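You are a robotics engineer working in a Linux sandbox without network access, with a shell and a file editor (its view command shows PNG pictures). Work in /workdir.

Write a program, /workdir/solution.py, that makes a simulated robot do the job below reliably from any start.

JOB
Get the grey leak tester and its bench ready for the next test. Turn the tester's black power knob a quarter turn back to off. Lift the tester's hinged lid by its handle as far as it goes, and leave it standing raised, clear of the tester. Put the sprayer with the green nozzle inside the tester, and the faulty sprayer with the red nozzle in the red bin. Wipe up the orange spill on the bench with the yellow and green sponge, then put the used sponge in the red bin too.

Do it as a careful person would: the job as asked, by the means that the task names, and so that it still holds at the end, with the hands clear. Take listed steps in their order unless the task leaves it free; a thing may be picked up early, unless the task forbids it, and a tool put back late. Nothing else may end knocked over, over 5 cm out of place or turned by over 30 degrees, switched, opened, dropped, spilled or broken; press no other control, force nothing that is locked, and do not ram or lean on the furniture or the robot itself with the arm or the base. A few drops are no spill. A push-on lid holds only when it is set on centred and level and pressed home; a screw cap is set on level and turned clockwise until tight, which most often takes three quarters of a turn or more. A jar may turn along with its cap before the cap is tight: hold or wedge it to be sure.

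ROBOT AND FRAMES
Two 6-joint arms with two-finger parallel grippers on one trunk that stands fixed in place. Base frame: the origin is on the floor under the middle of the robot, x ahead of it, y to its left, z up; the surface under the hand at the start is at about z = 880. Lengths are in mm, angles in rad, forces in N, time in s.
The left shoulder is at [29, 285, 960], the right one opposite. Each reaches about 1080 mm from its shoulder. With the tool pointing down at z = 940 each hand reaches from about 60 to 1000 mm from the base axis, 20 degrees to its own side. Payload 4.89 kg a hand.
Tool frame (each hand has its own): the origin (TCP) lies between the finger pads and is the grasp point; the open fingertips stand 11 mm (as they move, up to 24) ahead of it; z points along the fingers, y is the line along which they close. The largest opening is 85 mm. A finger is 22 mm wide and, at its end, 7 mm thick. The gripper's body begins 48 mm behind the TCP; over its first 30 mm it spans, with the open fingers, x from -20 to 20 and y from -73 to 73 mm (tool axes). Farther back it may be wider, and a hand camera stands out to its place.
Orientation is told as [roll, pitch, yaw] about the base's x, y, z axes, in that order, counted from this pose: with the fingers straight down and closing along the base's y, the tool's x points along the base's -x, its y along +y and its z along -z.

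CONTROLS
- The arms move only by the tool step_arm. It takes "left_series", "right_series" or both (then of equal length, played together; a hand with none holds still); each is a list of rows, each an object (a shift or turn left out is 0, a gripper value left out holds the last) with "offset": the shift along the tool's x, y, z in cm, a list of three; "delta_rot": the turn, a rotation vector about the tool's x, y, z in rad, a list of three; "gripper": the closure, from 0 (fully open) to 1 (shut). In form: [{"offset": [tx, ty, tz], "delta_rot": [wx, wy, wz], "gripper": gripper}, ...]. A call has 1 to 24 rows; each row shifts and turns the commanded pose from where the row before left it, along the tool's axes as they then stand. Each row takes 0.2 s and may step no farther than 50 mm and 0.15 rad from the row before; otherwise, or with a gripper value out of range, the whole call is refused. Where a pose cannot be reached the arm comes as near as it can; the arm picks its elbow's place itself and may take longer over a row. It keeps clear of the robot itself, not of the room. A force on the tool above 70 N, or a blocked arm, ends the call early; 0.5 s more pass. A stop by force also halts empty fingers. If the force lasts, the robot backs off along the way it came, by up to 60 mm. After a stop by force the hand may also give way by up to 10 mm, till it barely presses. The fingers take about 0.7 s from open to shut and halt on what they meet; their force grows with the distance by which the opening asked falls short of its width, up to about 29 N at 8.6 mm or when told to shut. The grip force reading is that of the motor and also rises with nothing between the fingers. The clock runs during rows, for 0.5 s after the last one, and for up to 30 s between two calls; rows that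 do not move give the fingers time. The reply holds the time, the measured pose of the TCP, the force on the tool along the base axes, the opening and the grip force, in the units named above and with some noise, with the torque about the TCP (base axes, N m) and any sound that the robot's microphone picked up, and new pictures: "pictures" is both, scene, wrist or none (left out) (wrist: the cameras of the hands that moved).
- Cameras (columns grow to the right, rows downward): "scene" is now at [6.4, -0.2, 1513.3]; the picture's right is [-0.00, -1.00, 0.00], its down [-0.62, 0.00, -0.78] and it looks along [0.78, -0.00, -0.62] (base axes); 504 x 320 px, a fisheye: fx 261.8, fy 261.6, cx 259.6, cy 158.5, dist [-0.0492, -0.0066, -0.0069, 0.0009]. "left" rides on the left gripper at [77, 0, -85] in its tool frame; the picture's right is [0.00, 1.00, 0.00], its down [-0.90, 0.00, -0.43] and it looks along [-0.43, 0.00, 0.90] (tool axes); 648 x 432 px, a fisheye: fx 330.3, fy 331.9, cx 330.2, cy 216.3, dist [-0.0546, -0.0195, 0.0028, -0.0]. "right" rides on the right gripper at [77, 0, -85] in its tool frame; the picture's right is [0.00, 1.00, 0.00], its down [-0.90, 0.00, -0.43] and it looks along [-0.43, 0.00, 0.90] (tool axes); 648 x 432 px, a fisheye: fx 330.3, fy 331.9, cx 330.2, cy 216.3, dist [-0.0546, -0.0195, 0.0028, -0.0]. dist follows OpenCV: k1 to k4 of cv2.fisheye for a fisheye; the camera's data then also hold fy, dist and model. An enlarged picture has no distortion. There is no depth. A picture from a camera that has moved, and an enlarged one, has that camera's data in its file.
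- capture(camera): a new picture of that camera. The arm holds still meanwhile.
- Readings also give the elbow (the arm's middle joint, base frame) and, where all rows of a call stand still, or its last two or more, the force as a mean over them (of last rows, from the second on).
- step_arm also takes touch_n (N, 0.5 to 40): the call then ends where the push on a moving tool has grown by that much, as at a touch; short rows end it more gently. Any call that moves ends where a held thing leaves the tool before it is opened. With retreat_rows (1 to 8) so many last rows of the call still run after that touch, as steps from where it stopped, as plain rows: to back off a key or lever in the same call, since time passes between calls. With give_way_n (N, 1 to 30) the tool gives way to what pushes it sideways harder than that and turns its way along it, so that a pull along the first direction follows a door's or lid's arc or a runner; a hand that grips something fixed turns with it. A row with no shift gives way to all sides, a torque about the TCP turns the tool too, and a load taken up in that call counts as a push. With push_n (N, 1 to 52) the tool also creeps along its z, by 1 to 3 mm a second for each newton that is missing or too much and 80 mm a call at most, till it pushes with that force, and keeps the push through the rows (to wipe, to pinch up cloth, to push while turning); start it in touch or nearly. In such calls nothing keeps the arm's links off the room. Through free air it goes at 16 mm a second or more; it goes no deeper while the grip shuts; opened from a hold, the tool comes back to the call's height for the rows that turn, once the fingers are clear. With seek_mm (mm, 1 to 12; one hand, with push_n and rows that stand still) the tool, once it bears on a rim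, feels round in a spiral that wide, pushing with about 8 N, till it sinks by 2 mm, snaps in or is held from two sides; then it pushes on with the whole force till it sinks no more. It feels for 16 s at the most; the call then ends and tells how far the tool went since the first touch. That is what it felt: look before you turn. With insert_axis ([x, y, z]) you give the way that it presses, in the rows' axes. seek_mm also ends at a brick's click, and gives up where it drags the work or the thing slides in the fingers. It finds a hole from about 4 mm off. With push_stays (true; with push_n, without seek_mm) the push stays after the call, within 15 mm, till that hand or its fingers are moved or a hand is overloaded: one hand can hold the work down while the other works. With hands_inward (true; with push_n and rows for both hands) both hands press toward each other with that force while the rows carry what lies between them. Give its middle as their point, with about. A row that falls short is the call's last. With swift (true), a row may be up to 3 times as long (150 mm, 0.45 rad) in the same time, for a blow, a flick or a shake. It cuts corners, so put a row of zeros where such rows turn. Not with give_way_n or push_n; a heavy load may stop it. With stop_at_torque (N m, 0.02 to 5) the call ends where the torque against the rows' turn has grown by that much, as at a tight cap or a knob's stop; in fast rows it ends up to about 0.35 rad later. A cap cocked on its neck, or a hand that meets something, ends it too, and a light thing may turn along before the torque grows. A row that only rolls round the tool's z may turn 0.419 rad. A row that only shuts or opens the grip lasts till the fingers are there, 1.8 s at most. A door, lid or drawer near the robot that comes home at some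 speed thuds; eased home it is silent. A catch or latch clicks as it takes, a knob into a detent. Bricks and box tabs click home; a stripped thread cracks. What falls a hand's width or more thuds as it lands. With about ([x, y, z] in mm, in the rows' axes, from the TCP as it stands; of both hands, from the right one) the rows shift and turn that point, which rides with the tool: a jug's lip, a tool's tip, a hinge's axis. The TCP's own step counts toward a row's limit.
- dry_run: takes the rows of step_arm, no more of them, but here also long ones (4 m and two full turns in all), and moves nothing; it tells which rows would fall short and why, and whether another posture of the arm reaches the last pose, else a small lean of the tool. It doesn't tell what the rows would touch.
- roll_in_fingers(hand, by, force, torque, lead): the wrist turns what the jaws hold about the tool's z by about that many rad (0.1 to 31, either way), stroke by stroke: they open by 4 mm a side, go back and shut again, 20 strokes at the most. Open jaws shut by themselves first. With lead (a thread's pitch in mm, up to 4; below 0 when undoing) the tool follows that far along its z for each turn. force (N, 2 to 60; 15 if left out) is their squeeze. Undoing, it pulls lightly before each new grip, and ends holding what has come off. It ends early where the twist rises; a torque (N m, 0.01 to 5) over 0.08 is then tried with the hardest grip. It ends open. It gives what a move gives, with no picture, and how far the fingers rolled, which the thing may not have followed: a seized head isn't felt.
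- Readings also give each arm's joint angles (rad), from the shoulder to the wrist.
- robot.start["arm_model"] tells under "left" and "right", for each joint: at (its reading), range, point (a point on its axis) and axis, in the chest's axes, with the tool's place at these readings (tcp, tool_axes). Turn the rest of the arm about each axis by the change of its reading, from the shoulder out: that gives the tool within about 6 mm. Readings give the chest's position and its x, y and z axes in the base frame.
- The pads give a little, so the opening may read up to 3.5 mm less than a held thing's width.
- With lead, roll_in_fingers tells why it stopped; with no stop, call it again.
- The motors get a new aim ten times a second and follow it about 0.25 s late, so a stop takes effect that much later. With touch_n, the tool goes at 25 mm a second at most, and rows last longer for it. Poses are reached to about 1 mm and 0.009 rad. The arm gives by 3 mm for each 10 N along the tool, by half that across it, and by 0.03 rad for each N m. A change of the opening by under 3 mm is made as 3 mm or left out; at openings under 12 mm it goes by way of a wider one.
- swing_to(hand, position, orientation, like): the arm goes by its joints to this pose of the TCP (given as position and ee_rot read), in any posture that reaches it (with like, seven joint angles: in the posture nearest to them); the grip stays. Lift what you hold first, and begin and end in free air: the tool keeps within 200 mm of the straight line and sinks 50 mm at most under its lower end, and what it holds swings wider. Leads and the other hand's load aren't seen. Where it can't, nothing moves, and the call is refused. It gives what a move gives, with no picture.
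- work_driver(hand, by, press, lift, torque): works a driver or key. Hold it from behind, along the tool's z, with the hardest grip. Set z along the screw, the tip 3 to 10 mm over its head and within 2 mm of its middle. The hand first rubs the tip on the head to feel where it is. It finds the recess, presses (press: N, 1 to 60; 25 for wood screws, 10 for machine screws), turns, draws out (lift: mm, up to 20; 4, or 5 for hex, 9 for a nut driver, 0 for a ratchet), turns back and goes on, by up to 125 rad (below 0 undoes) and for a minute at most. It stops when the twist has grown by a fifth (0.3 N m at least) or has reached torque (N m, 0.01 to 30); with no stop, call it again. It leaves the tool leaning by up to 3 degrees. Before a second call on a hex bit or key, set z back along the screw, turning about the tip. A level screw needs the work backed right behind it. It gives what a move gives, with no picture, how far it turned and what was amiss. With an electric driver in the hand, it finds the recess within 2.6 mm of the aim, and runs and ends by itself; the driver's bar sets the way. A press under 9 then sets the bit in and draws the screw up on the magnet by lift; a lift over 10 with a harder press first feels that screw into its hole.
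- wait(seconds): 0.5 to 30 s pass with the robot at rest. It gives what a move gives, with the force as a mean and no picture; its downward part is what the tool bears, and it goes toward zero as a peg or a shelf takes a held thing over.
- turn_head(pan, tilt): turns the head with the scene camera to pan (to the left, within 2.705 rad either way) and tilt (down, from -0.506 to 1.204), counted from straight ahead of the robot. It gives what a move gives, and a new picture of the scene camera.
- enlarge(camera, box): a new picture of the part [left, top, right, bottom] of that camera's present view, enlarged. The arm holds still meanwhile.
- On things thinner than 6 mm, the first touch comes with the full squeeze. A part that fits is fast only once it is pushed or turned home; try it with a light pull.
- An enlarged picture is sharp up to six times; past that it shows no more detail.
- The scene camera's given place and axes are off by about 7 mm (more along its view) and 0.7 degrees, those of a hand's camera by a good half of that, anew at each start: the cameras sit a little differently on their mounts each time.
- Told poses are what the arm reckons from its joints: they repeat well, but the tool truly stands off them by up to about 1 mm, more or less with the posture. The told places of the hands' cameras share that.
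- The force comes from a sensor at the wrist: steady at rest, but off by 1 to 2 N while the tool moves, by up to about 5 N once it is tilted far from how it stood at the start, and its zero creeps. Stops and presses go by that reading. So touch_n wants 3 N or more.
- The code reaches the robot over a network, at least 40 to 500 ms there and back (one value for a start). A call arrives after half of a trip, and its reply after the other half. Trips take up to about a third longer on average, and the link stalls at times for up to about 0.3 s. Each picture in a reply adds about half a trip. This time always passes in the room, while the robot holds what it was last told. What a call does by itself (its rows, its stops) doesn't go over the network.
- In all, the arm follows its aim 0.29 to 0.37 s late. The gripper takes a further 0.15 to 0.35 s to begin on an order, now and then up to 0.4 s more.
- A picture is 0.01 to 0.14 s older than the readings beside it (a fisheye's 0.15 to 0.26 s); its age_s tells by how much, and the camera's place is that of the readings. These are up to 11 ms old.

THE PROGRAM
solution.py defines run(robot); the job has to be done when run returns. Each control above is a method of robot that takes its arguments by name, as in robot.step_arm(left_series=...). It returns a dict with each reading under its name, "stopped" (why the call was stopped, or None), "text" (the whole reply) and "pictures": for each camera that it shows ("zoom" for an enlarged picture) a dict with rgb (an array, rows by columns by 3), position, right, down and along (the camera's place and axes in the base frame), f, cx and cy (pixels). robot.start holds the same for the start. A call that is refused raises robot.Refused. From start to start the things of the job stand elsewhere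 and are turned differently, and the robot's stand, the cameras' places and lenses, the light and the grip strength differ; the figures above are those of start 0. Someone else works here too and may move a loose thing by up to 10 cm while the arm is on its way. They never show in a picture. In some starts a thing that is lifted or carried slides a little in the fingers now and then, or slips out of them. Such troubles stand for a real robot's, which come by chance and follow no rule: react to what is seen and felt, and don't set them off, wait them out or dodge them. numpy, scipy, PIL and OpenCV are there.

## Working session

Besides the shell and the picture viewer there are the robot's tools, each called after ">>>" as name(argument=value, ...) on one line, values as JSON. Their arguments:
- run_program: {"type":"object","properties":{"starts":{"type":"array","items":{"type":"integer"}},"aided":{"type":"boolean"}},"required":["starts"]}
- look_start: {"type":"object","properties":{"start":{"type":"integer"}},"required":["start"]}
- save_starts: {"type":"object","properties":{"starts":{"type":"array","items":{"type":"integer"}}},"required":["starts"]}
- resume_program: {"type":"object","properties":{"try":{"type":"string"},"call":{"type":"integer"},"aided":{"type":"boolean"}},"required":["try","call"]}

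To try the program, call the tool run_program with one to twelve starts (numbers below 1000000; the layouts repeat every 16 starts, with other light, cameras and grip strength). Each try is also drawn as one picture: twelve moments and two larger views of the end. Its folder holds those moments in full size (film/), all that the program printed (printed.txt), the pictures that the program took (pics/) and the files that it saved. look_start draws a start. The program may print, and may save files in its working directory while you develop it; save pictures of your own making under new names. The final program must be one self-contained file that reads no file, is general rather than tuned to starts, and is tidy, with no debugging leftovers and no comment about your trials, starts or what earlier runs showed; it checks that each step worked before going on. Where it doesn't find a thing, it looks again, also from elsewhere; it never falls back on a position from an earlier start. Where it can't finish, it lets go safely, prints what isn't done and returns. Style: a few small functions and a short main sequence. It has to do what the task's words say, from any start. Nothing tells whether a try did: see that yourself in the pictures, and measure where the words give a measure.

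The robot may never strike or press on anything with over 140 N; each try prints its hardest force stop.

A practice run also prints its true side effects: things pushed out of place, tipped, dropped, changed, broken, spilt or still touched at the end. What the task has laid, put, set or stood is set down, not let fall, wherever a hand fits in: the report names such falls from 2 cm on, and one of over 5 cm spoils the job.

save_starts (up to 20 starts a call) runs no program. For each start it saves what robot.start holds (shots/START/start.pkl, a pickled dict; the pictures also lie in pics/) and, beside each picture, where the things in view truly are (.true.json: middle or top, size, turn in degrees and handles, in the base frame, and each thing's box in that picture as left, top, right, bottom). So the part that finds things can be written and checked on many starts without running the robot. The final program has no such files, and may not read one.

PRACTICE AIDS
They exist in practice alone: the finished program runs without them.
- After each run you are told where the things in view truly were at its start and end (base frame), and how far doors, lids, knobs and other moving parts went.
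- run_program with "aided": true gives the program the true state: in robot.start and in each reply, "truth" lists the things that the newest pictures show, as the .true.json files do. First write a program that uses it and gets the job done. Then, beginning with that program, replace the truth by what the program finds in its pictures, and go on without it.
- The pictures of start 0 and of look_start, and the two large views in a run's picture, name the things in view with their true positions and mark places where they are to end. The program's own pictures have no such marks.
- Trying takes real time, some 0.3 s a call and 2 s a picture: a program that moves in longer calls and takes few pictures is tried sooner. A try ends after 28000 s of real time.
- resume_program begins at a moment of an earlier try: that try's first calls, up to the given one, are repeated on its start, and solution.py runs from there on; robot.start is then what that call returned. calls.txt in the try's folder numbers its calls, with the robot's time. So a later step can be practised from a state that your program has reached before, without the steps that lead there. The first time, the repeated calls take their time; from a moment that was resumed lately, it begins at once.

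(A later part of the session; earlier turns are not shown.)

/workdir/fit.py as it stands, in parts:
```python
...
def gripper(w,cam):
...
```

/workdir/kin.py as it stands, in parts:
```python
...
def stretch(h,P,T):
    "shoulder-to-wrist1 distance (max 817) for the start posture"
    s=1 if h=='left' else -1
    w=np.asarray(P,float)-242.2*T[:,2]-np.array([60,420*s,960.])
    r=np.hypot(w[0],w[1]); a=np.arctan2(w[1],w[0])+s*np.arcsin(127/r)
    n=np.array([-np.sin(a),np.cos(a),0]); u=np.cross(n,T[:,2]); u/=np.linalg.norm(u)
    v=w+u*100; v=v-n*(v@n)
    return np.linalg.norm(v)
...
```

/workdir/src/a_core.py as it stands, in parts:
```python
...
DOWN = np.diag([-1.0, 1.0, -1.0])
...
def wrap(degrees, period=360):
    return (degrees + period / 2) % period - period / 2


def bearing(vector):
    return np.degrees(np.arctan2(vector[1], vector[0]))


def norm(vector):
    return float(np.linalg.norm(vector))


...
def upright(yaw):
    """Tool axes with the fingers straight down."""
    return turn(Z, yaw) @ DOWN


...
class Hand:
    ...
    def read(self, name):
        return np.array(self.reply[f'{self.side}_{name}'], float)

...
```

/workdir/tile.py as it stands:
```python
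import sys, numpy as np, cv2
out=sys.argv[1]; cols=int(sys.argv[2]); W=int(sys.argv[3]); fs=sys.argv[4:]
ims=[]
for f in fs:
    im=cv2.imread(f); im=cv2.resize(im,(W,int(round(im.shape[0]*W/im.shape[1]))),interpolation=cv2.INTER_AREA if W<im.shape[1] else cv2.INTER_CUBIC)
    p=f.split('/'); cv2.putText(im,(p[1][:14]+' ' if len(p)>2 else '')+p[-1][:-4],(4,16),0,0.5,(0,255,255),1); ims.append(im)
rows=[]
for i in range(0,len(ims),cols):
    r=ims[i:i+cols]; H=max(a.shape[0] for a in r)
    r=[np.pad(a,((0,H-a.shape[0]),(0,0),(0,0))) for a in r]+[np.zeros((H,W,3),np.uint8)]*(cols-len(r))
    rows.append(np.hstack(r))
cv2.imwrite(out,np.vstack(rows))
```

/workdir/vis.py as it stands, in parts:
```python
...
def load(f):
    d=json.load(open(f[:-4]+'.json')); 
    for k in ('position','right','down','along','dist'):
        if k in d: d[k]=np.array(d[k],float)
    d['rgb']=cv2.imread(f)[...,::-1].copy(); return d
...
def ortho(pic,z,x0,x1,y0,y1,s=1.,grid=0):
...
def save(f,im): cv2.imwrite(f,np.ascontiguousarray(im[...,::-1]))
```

>>> resume_program(try="008_start0", call=21, aided=true)

```text
start 0: the program ran to its end; ended at 126 s after 56 calls; force stops 0; side effects: sponge is still touched; tester lid was not taken as far as it goes; picture: runs/011_start0/film.png
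truly, at the start (base frame, mm): tester power switch middle [598.0, 335.0, 944.0], turned to 90.0 degrees (shut 0.0, open 90.0); tester lid middle [755.0, 220.0, 1109.0], turned to -0.0 degrees (shut 0.0, open 100.0); green tipped sprayer middle [446.0, 61.0, 891.0], turned -95.0 degrees; red tipped sprayer middle [389.0, 325.0, 891.0], turned -90.0 degrees; red reject bin top [835.0, -150.0, 883.0], turned -90.0 degrees; sponge middle [706.0, -399.0, 896.0]
truly, at the end (base frame, mm): tester power switch middle [598.0, 335.0, 944.0], turned to 90.0 degrees (shut 0.0, open 90.0); tester lid middle [755.0, 220.0, 1109.0], turned to -0.0 degrees (shut 0.0, open 100.0); green tipped sprayer middle [446.0, 61.0, 891.0], turned -95.0 degrees; red tipped sprayer middle [840.0, -147.0, 897.0], turned 167.0 degrees; red reject bin top [838.0, -149.0, 883.0], turned -91.0 degrees; sponge middle [602.0, -219.0, 1034.0]; red reject bin middle [838.0, -149.0, 920.0], turned -91.0 degrees; sprayer trigger middle [476.0, 30.0, 892.0], turned to -0.0 degrees (shut 0.0, open 20.0); ink pad middle [870.0, -380.0, 888.0], turned -90.0 degrees; rubber stamp middle [670.0, -600.0, 918.0], turned -90.0 degrees
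truly, parts that move: tester power switch turns from 0 (shut) to 90 (open) degrees: 90 at the start, 90 to 90 on the way, 90 at the end; tester lid turns from 0 (shut) to 100 (open) degrees: -0 at the start, -0 to -0 on the way, -0 at the end; sprayer trigger turns from 0 (shut) to 20 (open) degrees: -0 at the start, -0 to -0 on the way, -0 at the end; test button slides from 0 (shut) to 4 (open) mm: -0 at the start, -0 to -0 on the way, -0 at the end; sprayer trigger turns from 0 (shut) to 20 (open) degrees: -0 at the start, -0 to -0 on the way, -0 at the end; top drawer slides from 0 (shut) to 420 (open) mm: 0 at the start, 0 to 0 on the way, 0 at the end; sprayer trigger turns from 0 (shut) to 20 (open) degrees: -0 at the start, -0 to -0 on the way, -0 at the end; sprayer trigger turns from 0 (shut) to 20 (open) degrees: -0 at the start, -0 to -0 on the way, -0 at the end
down t 37.6 [399.5, 272.0, 904.7] F [0.4, 0.4, 0.9] T [-0.07, 0.07, 0.02] w 35.6 0.1 
shut t 41.0 [399.5, 272.1, 905.0] F [0.6, 0.0, 0.9] T [0.0, 0.1, 0.02] w 31.2 28.5 
up t 44.3 [399.4, 271.8, 964.5] F [1.0, -0.2, -0.1] T [0.04, 0.16, -0.03] w 31.2 29.0 
over t 53.5 [786.5, -144.7, 1018.7] F [-0.1, -0.3, 0.5] T [0.04, -0.02, 0.0] w 29.6 29.4 
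in t 59.1 [786.2, -144.5, 946.9] F [0.0, -0.1, 0.4] T [0.01, 0.0, 0.0] w 29.6 28.2 
touch t 64.3 [786.4, -144.3, 917.1] F [-0.2, 0.0, 1.3] T [0.03, -0.16, 0.02] w 29.6 28.7 stopped in row 13 (right hand): the force on the tool changed by as mu
open t 68.0 [786.5, -144.3, 917.1] F [-0.2, -0.1, 0.2] T [0.01, -0.01, 0.01] w 37.2 0.0 
out t 72.2 [786.9, -145.0, 1020.3] F [0.4, -0.1, 0.0] T [0.01, 0.08, 0.0] w 37.2 0.1 
down t 84.2 [704.2, -398.4, 911.7] F [0.8, 0.0, 0.7] T [0.0, 0.11, 0.01] w 85.2 0.0 
shut t 86.5 [704.2, -398.2, 914.8] F [0.7, -0.2, 6.5] T [0.0, 0.04, 0.0] w 33.2 11.7 
up t 88.5 [704.3, -398.6, 1011.2] F [0.2, 0.2, 0.0] T [-0.04, 0.04, -0.01] w 32.4 9.0 
touch t 100.6 [478.0, -134.4, 919.7] F [-0.5, -0.2, 3.9] T [0.0, 0.02, -0.01] w 32.8 9.8 stopped in row 10 (right hand): the force on the tool changed by as mu
 t 101.9 [478.0, -134.4, 919.8] F [-0.5, -0.3, 3.6] T [0.02, 0.01, -0.01] w 32.8 10.4 
mid t 104.9 [478.0, -224.5, 918.8] F [0.2, 1.9, 3.3] T [-0.03, 0.05, -0.01] w 32.8 10.1 
end t 109.8 [478.0, -309.3, 918.9] F [0.8, 1.8, 3.0] T [0.0, 0.12, -0.01] w 32.8 9.4 
end t 121.6 [477.3, -140.8, 918.3] F [0.8, -1.9, 3.6] T [-0.02, 0.12, 0.0] w 32.8 10.3
```

```bash
cd /workdir && python tile.py v/a.png 4 400 $(ls runs/011_start0/pics/*.png | tail -n +3)
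```

```text
(no output)
```

View /workdir/v/a.png

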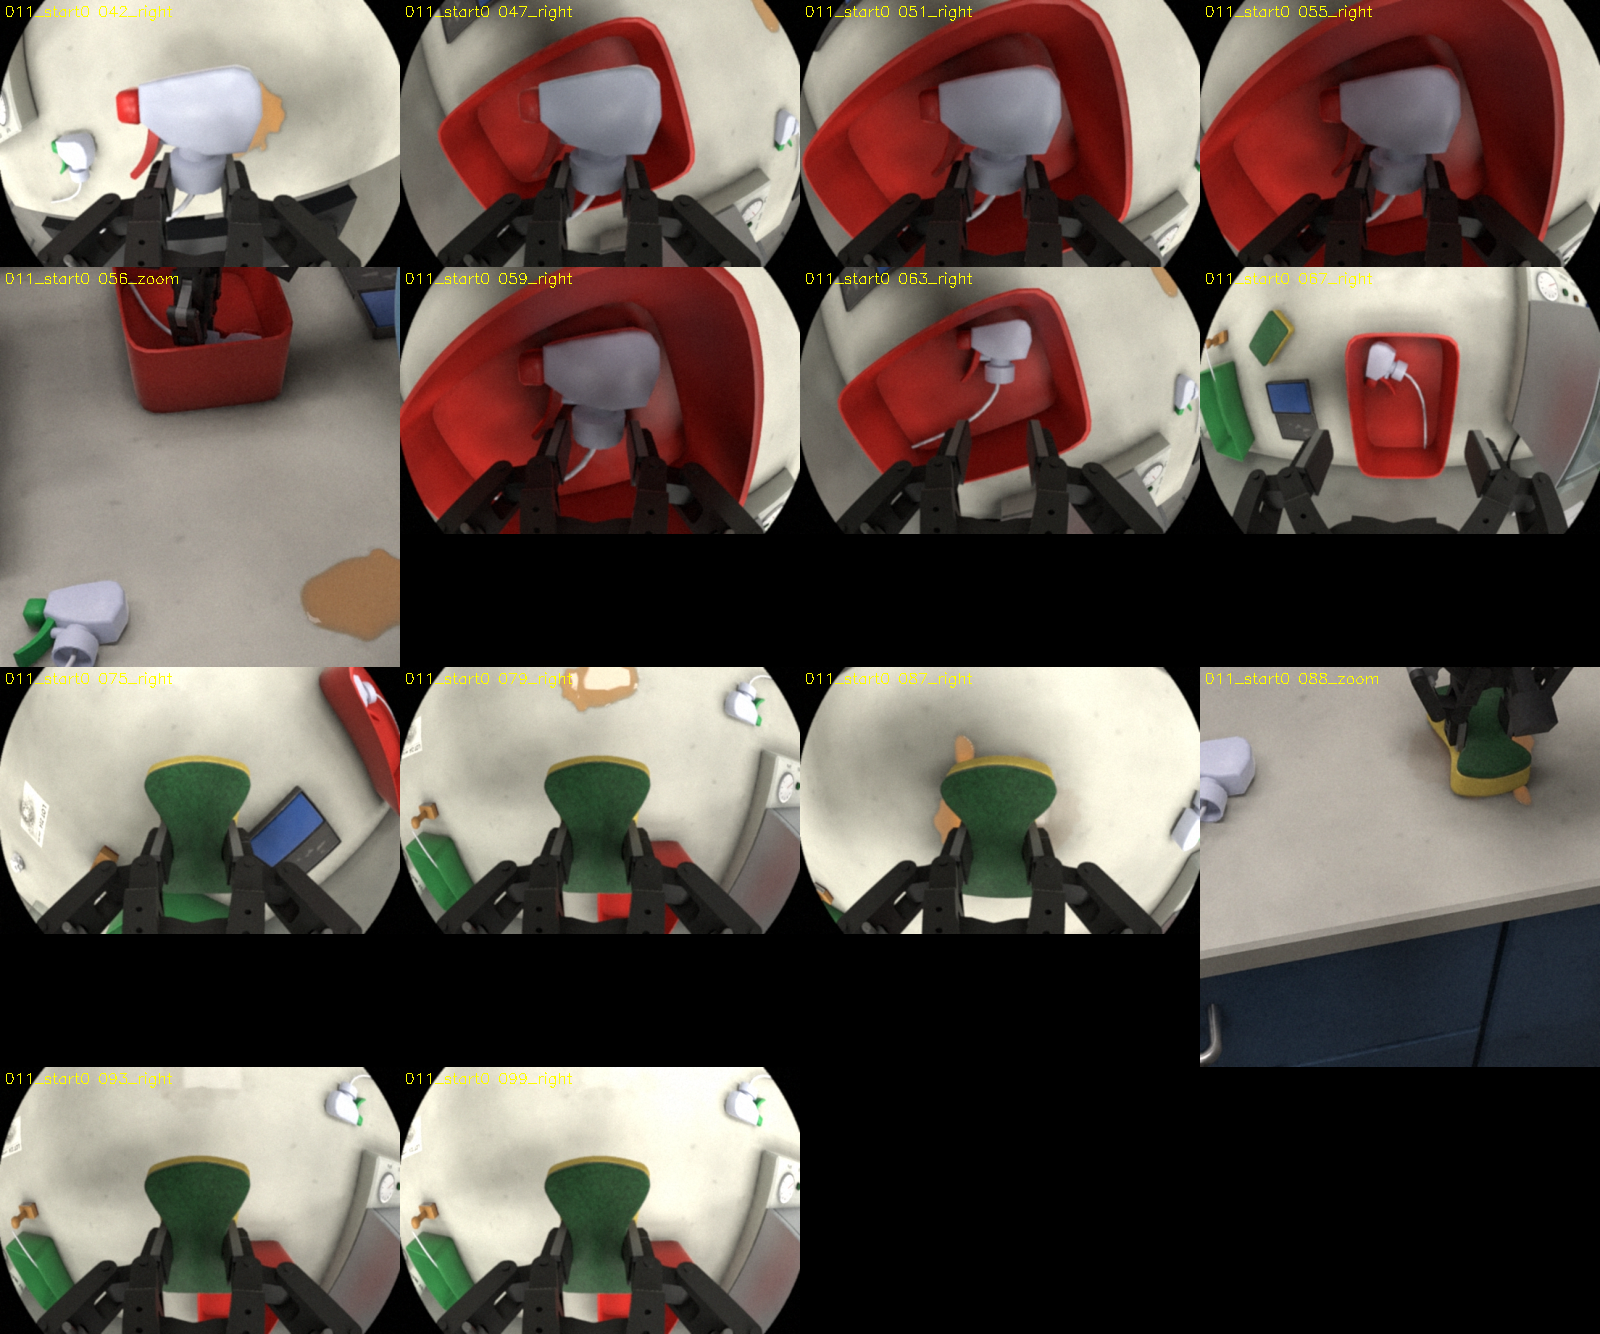

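```bash
cd /workdir && ls runs/011_start0/pics/*.png runs/011_start0/film; python - <<'E'
from vis import *
d='runs/011_start0/pics/'
a=[load(d+f+'_right.png')['rgb'][60:360,130:500] for f in ('037','042','055')]
top=np.hstack([cv2.resize(x,None,fx=1.35,fy=1.35,interpolation=cv2.INTER_CUBIC) for x in a])
b=np.hstack([ortho(load(d+f+'_right.png'),880,420,620,-350,-100,2) for f in ('079','093','099')])
save('v/a.png',np.vstack([top[:,:1497],b[:,:1497]]))
E
```

```text
runs/011_start0/pics/034_right.png
runs/011_start0/pics/037_right.png
runs/011_start0/pics/042_right.png
runs/011_start0/pics/047_right.png
runs/011_start0/pics/051_right.png
runs/011_start0/pics/055_right.png
runs/011_start0/pics/056_zoom.png
runs/011_start0/pics/059_right.png
runs/011_start0/pics/063_right.png
runs/011_start0/pics/067_right.png
runs/011_start0/pics/075_right.png
runs/011_start0/pics/079_right.png
runs/011_start0/pics/087_right.png
runs/011_start0/pics/088_zoom.png
runs/011_start0/pics/093_right.png
runs/011_start0/pics/099_right.png

runs/011_start0/film:
00_30s.png
01_38s.png
02_50s.png
03_55s.png
04_66s.png
05_72s.png
06_84s.png
07_90s.png
08_101s.png
09_106s.png
10_122s.png
11_126s.png
```

View /workdir/v/a.png

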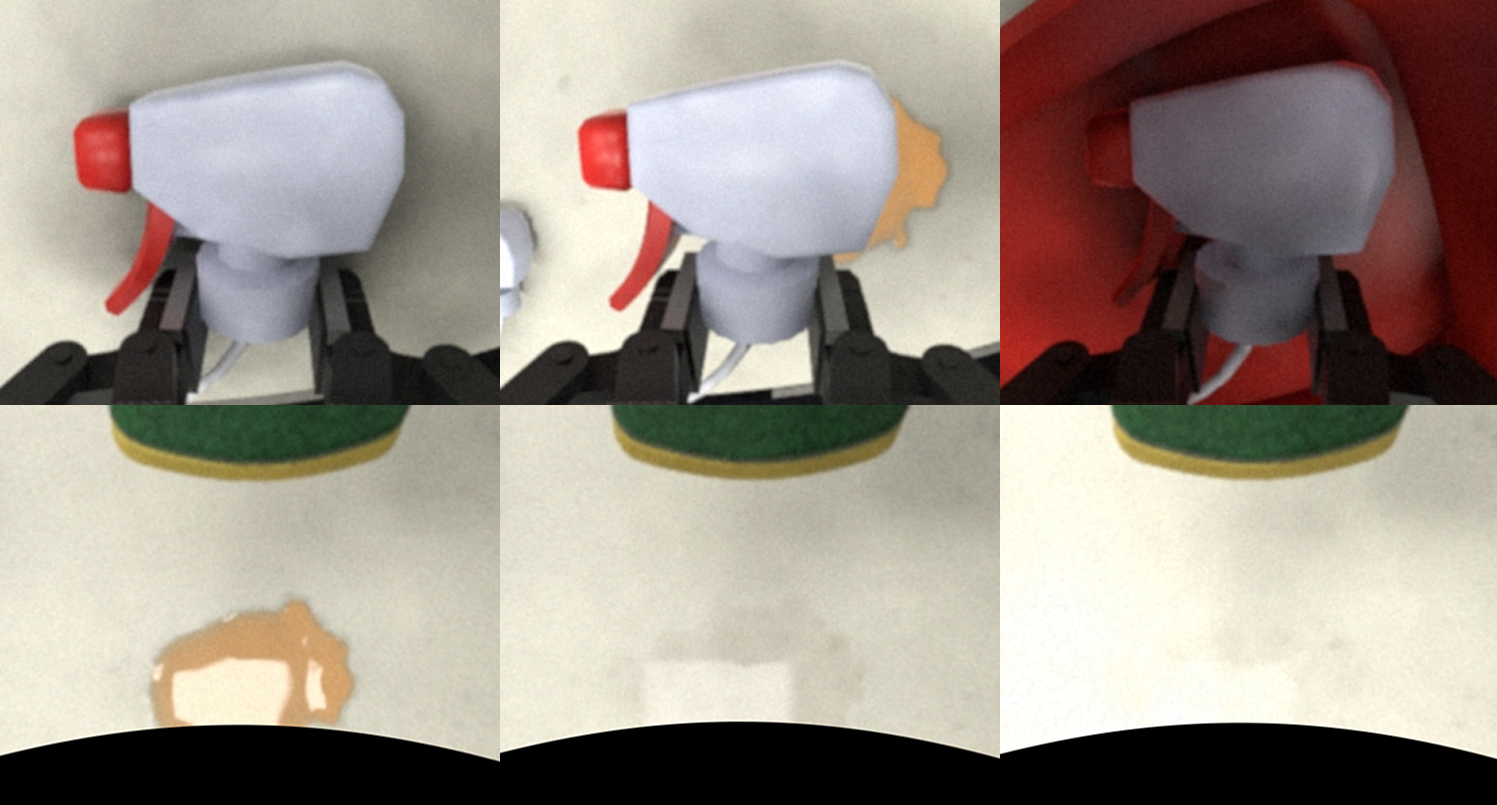

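```bash
cd /workdir && python - <<'E'
from vis import *
from scipy.spatial.transform import Rotation as R
d='runs/011_start0/pics/'
p=load(d+'067_right.png'); p['position']+=np.array([1.29,3.4,-.38])
q=load('runs/008_start0/pics/016_right.png'); q['position']+=np.array([1.29,3.4,-.38])
z=load('runs/007_start0/pics/004_zoom.png'); z['position']+=np.array([-2.8,4.1,-4.3])*0
g=lambda im:(255*(im/255.)**.7).astype(np.uint8)
save('v/a.png',np.hstack([g(ortho(p,890,700,970,-240,-60,3,20)),g(ortho(q,883,700,970,-240,-60,3,20)),ortho(z,890,250,520,210,440,3,20)]))
E
```

```text
(no output)
```

View /workdir/v/a.png

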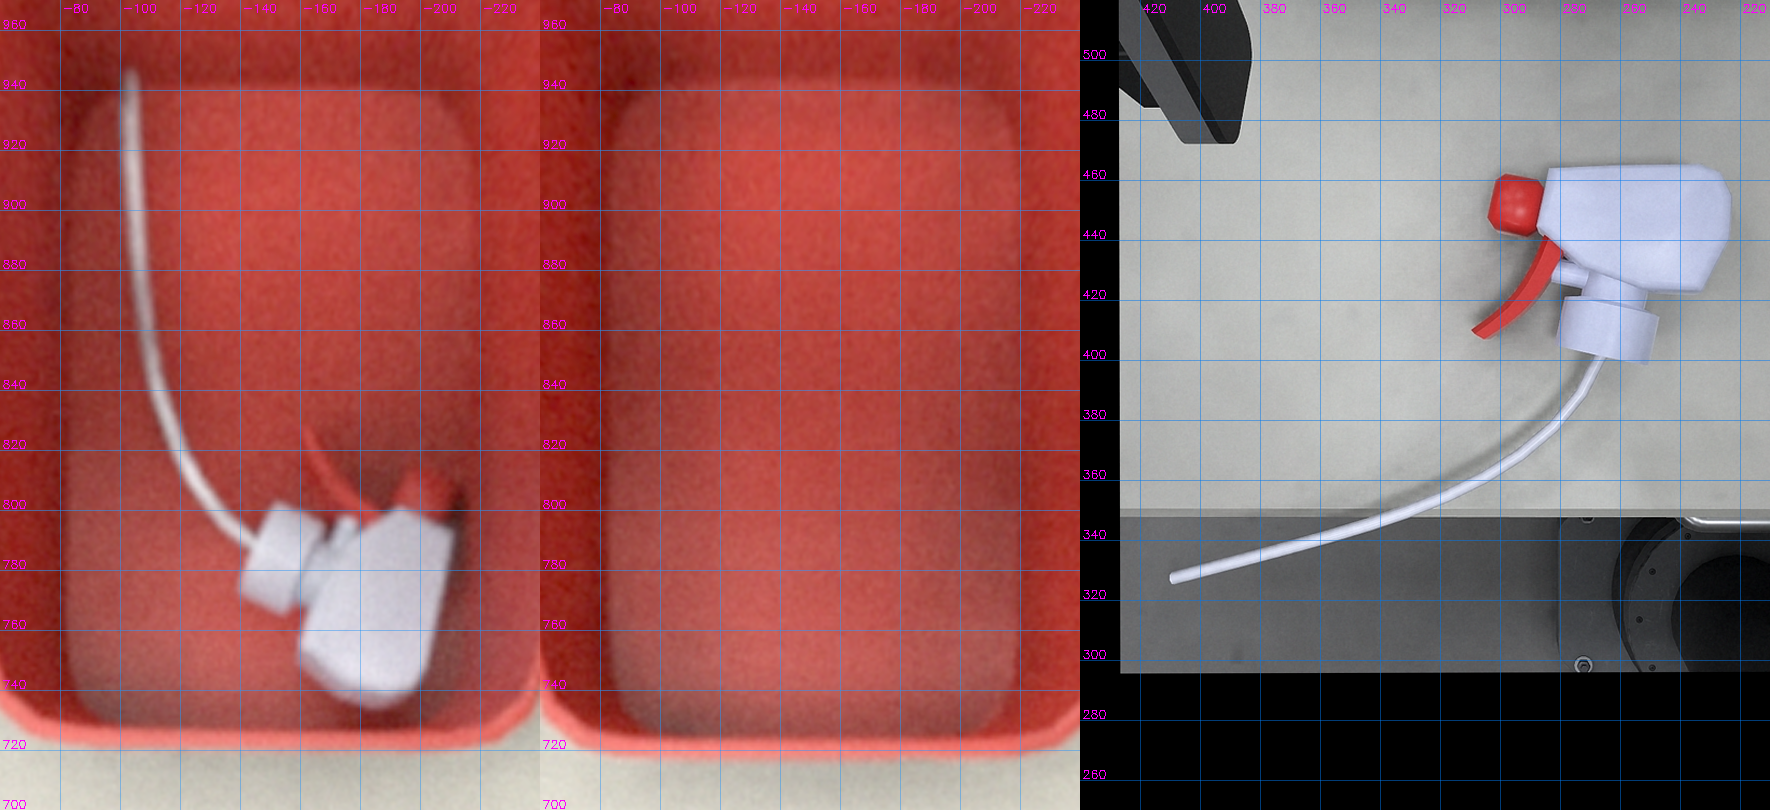

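```bash
cd /workdir && cat > t_sp.py <<'E'
import sys,pickle,json,time
for f in ('a_core','dbg','b_vision'): exec(open(f'src/{f}.py').read())
from fit import gripper
from kin import stretch
ims=[]
for s in range(16):
    th={}
    for c in ['left','right','scene']:
        for t in json.load(open(f'shots/{s}/pics/000_{c}.true.json'))['things']: th[t['name']]=t
    k=np.array(th['tester power switch']['pivot']); o=k-[598,335,931]
    c=np.array(th['sponge']['corners']); e=max([c[1]-c[0],c[2]-c[1]],key=norm); m=c.mean(0); yaw=bearing(e)
    b=o+[835,-150,0]
    out=[]
    for flip in (0,180):
        P,t=gripper(74,1); Q=P@upright(yaw+flip).T+[m[0],m[1],911]-b
        q=np.abs(Q[:,:2])-[98,53]; d=np.linalg.norm(np.maximum(q,0),axis=1)+np.minimum(q.max(1),0)-22
        d=np.where(Q[:,2]>960,np.hypot(np.maximum(d,0),Q[:,2]-960),d); out.append(round(d.min()))
    print(s,o[:2],(m-o)[:2].round(),round(wrap(yaw,180)),'clear',out,'stretch',[round(stretch('right',[m[0],m[1],z],DOWN)) for z in(911,1050)])
E
python t_sp.py
```

```text
0 [0. 0.] [ 706. -399.] -50 clear [118, 118] stretch [568, 629]
1 [50. 50.] [ 415. -410.] 59 clear [268, 322] stretch [348, 441]
2 [-100.   50.] [ 604. -394.] 8 clear [147, 154] stretch [384, 470]
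3 [100.   0.] [ 620. -178.] -1 clear [29, 57] stretch [622, 678]
4 [50.  0.] [ 561. -496.] -34 clear [248, 248] stretch [482, 552]
5 [ 0. 50.] [ 654. -101.] 86 clear [-9, -9] stretch [618, 675]
6 [0. 0.] [ 505. -357.] 54 clear [163, 220] stretch [383, 469]
7 [50.  0.] [ 542. -443.] 71 clear [193, 251] stretch [459, 533]
8 [100.   0.] [ 432. -420.] -20 clear [288, 288] stretch [404, 486]
9 [100.   0.] [ 575. -314.] 12 clear [85, 139] stretch [546, 609]
10 [0. 0.] [ 555. -348.] -3 clear [139, 159] stretch [430, 508]
11 [100.  50.] [ 576. -315.] 4 clear [92, 136] stretch [557, 619]
12 [ 50. -50.] [ 715. -391.] 29 clear [106, 106] stretch [624, 680]
13 [ 0. 50.] [ 686. -372.] -28 clear [82, 82] stretch [555, 618]
14 [  0. -50.] [ 642. -439.] 14 clear [169, 169] stretch [510, 578]
15 [50.  0.] [ 625. -208.] -9 clear [29, 54] stretch [572, 632]
```

```bash
cd /workdir && python tile.py v/a.png 3 640 runs/002_start0/pics/004_left.png runs/002_start0/pics/005_zoom.png runs/003_start0/pics/003_left.png runs/003_start0/pics/016_left.png runs/003_start0/pics/022_left.png runs/006_start0/pics/088_zoom.png; cut -c1-200 runs/003_start0/printed.txt | sed -n 2,24p
```

```text
go left t 5.2 [574.0, 335.7, 1005.3] [0.0, -0.436, -0.005] F [1.5, -0.9, 1.0] T [0.08, 0.26, 0.03] w 33.6 0.1 q [-0.124, -0.068, 0.0, 2.178, 2.543, 1.518, -0.115] None
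go left t 8.4 [590.7, 334.6, 969.1] [0.0, -0.438, 0.004] F [1.1, -0.9, 1.0] T [0.09, 0.21, 0.03] w 33.6 0.1 q [-0.113, 0.033, 0.0, 2.192, 2.66, 1.525, -0.099] None
grip left t 10.1 [590.8, 334.9, 969.1] [0.002, -0.438, 0.004] F [0.9, 1.3, 1.0] T [0.08, 0.07, 0.03] w 12.0 28.8 q [-0.113, 0.033, 0.0, 2.192, 2.66, 1.525, -0.099] None
go left t 12.4 [591.0, 335.0, 969.4] [-0.099, -0.421, 0.278] F [0.2, 1.2, 1.2] T [0.79, 0.27, 0.0] w 13.2 28.9 q [-0.106, 0.035, 0.0, 2.185, 2.649, 1.541, 0.157] None
, tilt: [0.302, 0.497]
go left t 14.2 [591.0, 335.6, 969.9] [-0.229, -0.373, 0.567] F [0.6, 3.2, 1.6] T [0.6, 0.59, 0.01] w 14.8 28.7 q [-0.117, 0.031, 0.0, 2.189, 2.655, 1.524, 0.419] None
, tilt: [0.302, 0.497]
go left t 15.9 [591.2, 336.1, 969.9] [-0.313, -0.3, 0.836] F [-0.8, 6.0, 3.3] T [0.76, 0.49, 0.01] w 16.0 28.8 q [-0.115, 0.033, 0.0, 2.185, 2.646, 1.527, 0.682] None
, tilt: [0.302, 0.497]
go left t 17.6 [591.4, 336.3, 969.7] [-0.382, -0.209, 1.09] F [-1.2, 8.0, 3.7] T [0.73, 0.69, 0.06] w 17.2 28.5 q [-0.119, 0.033, 0.0, 2.189, 2.651, 1.52, 0.942] None
, tilt: [0.302, 0.497]
go left t 19.5 [590.9, 336.3, 969.0] [-0.421, -0.117, 1.339] F [-0.5, 13.9, 1.2] T [0.87, 0.71, 0.17] w 17.6 28.5 q [-0.112, 0.035, 0.0, 2.19, 2.66, 1.534, 1.21] None
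, tilt: [0.302, 0.497]
go left t 21.2 [590.4, 336.1, 968.2] [-0.431, 0.002, 1.567] F [-3.4, 15.6, 0.3] T [0.82, 0.78, 0.14] w 17.6 29.5 q [-0.119, 0.033, 0.0, 2.19, 2.653, 1.52, 1.461] None
, tilt: [0.302, 0.497]
heard: click
{'name': 'tester power switch', 'centre': [598.0, 335.0, 944.0], 'handles': [[598.0, 335.0, 951.0]], 'moves': 'turns', 'axis': [0.0, 0.0, -1.0], 'pivot': [598.0, 335.0, 931.0], 'now': 0.2, 'shut_open'
go left t 23.4 [590.5, 336.1, 968.4] [-0.424, 0.012, 1.571] F [1.7, 0.2, 1.6] T [0.16, 0.45, -0.04] w 17.2 28.4 q [-0.124, 0.031, 0.0, 2.187, 2.639, 1.51, 1.463] stopped in row 3 (left hand): the torq
, tilt: [0.302, 0.497]
stopped in row 3 (left hand): the torque grew by the amount asked; the commanded pose is now the measured one
grip left t 24.9 [590.4, 336.1, 968.4] [-0.433, 0.009, 1.569] F [0.8, -1.2, 0.4] T [0.15, 0.13, 0.04] w 25.2 0.0 q [-0.124, 0.031, 0.0, 2.192, 2.653, 1.51, 1.461] None
go left t 26.5 [540.2, 334.8, 1078.3] [-0.435, 0.011, 1.569] F [1.3, -1.3, 0.2] T [0.17, 0.2, 0.02] w 25.2 0.3 q [-0.138, -0.243, 0.0, 2.114, 2.302, 1.504, 1.449] None
{'name': 'tester power switch', 'centre': [598.0, 335.0, 944.0], 'handles': [[598.0, 335.0, 951.0]], 'moves': 'turns', 'axis': [0.0, 0.0, -1.0], 'pivot': [598.0, 335.0, 931.0], 'now': -0.0, 'shut_open
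```

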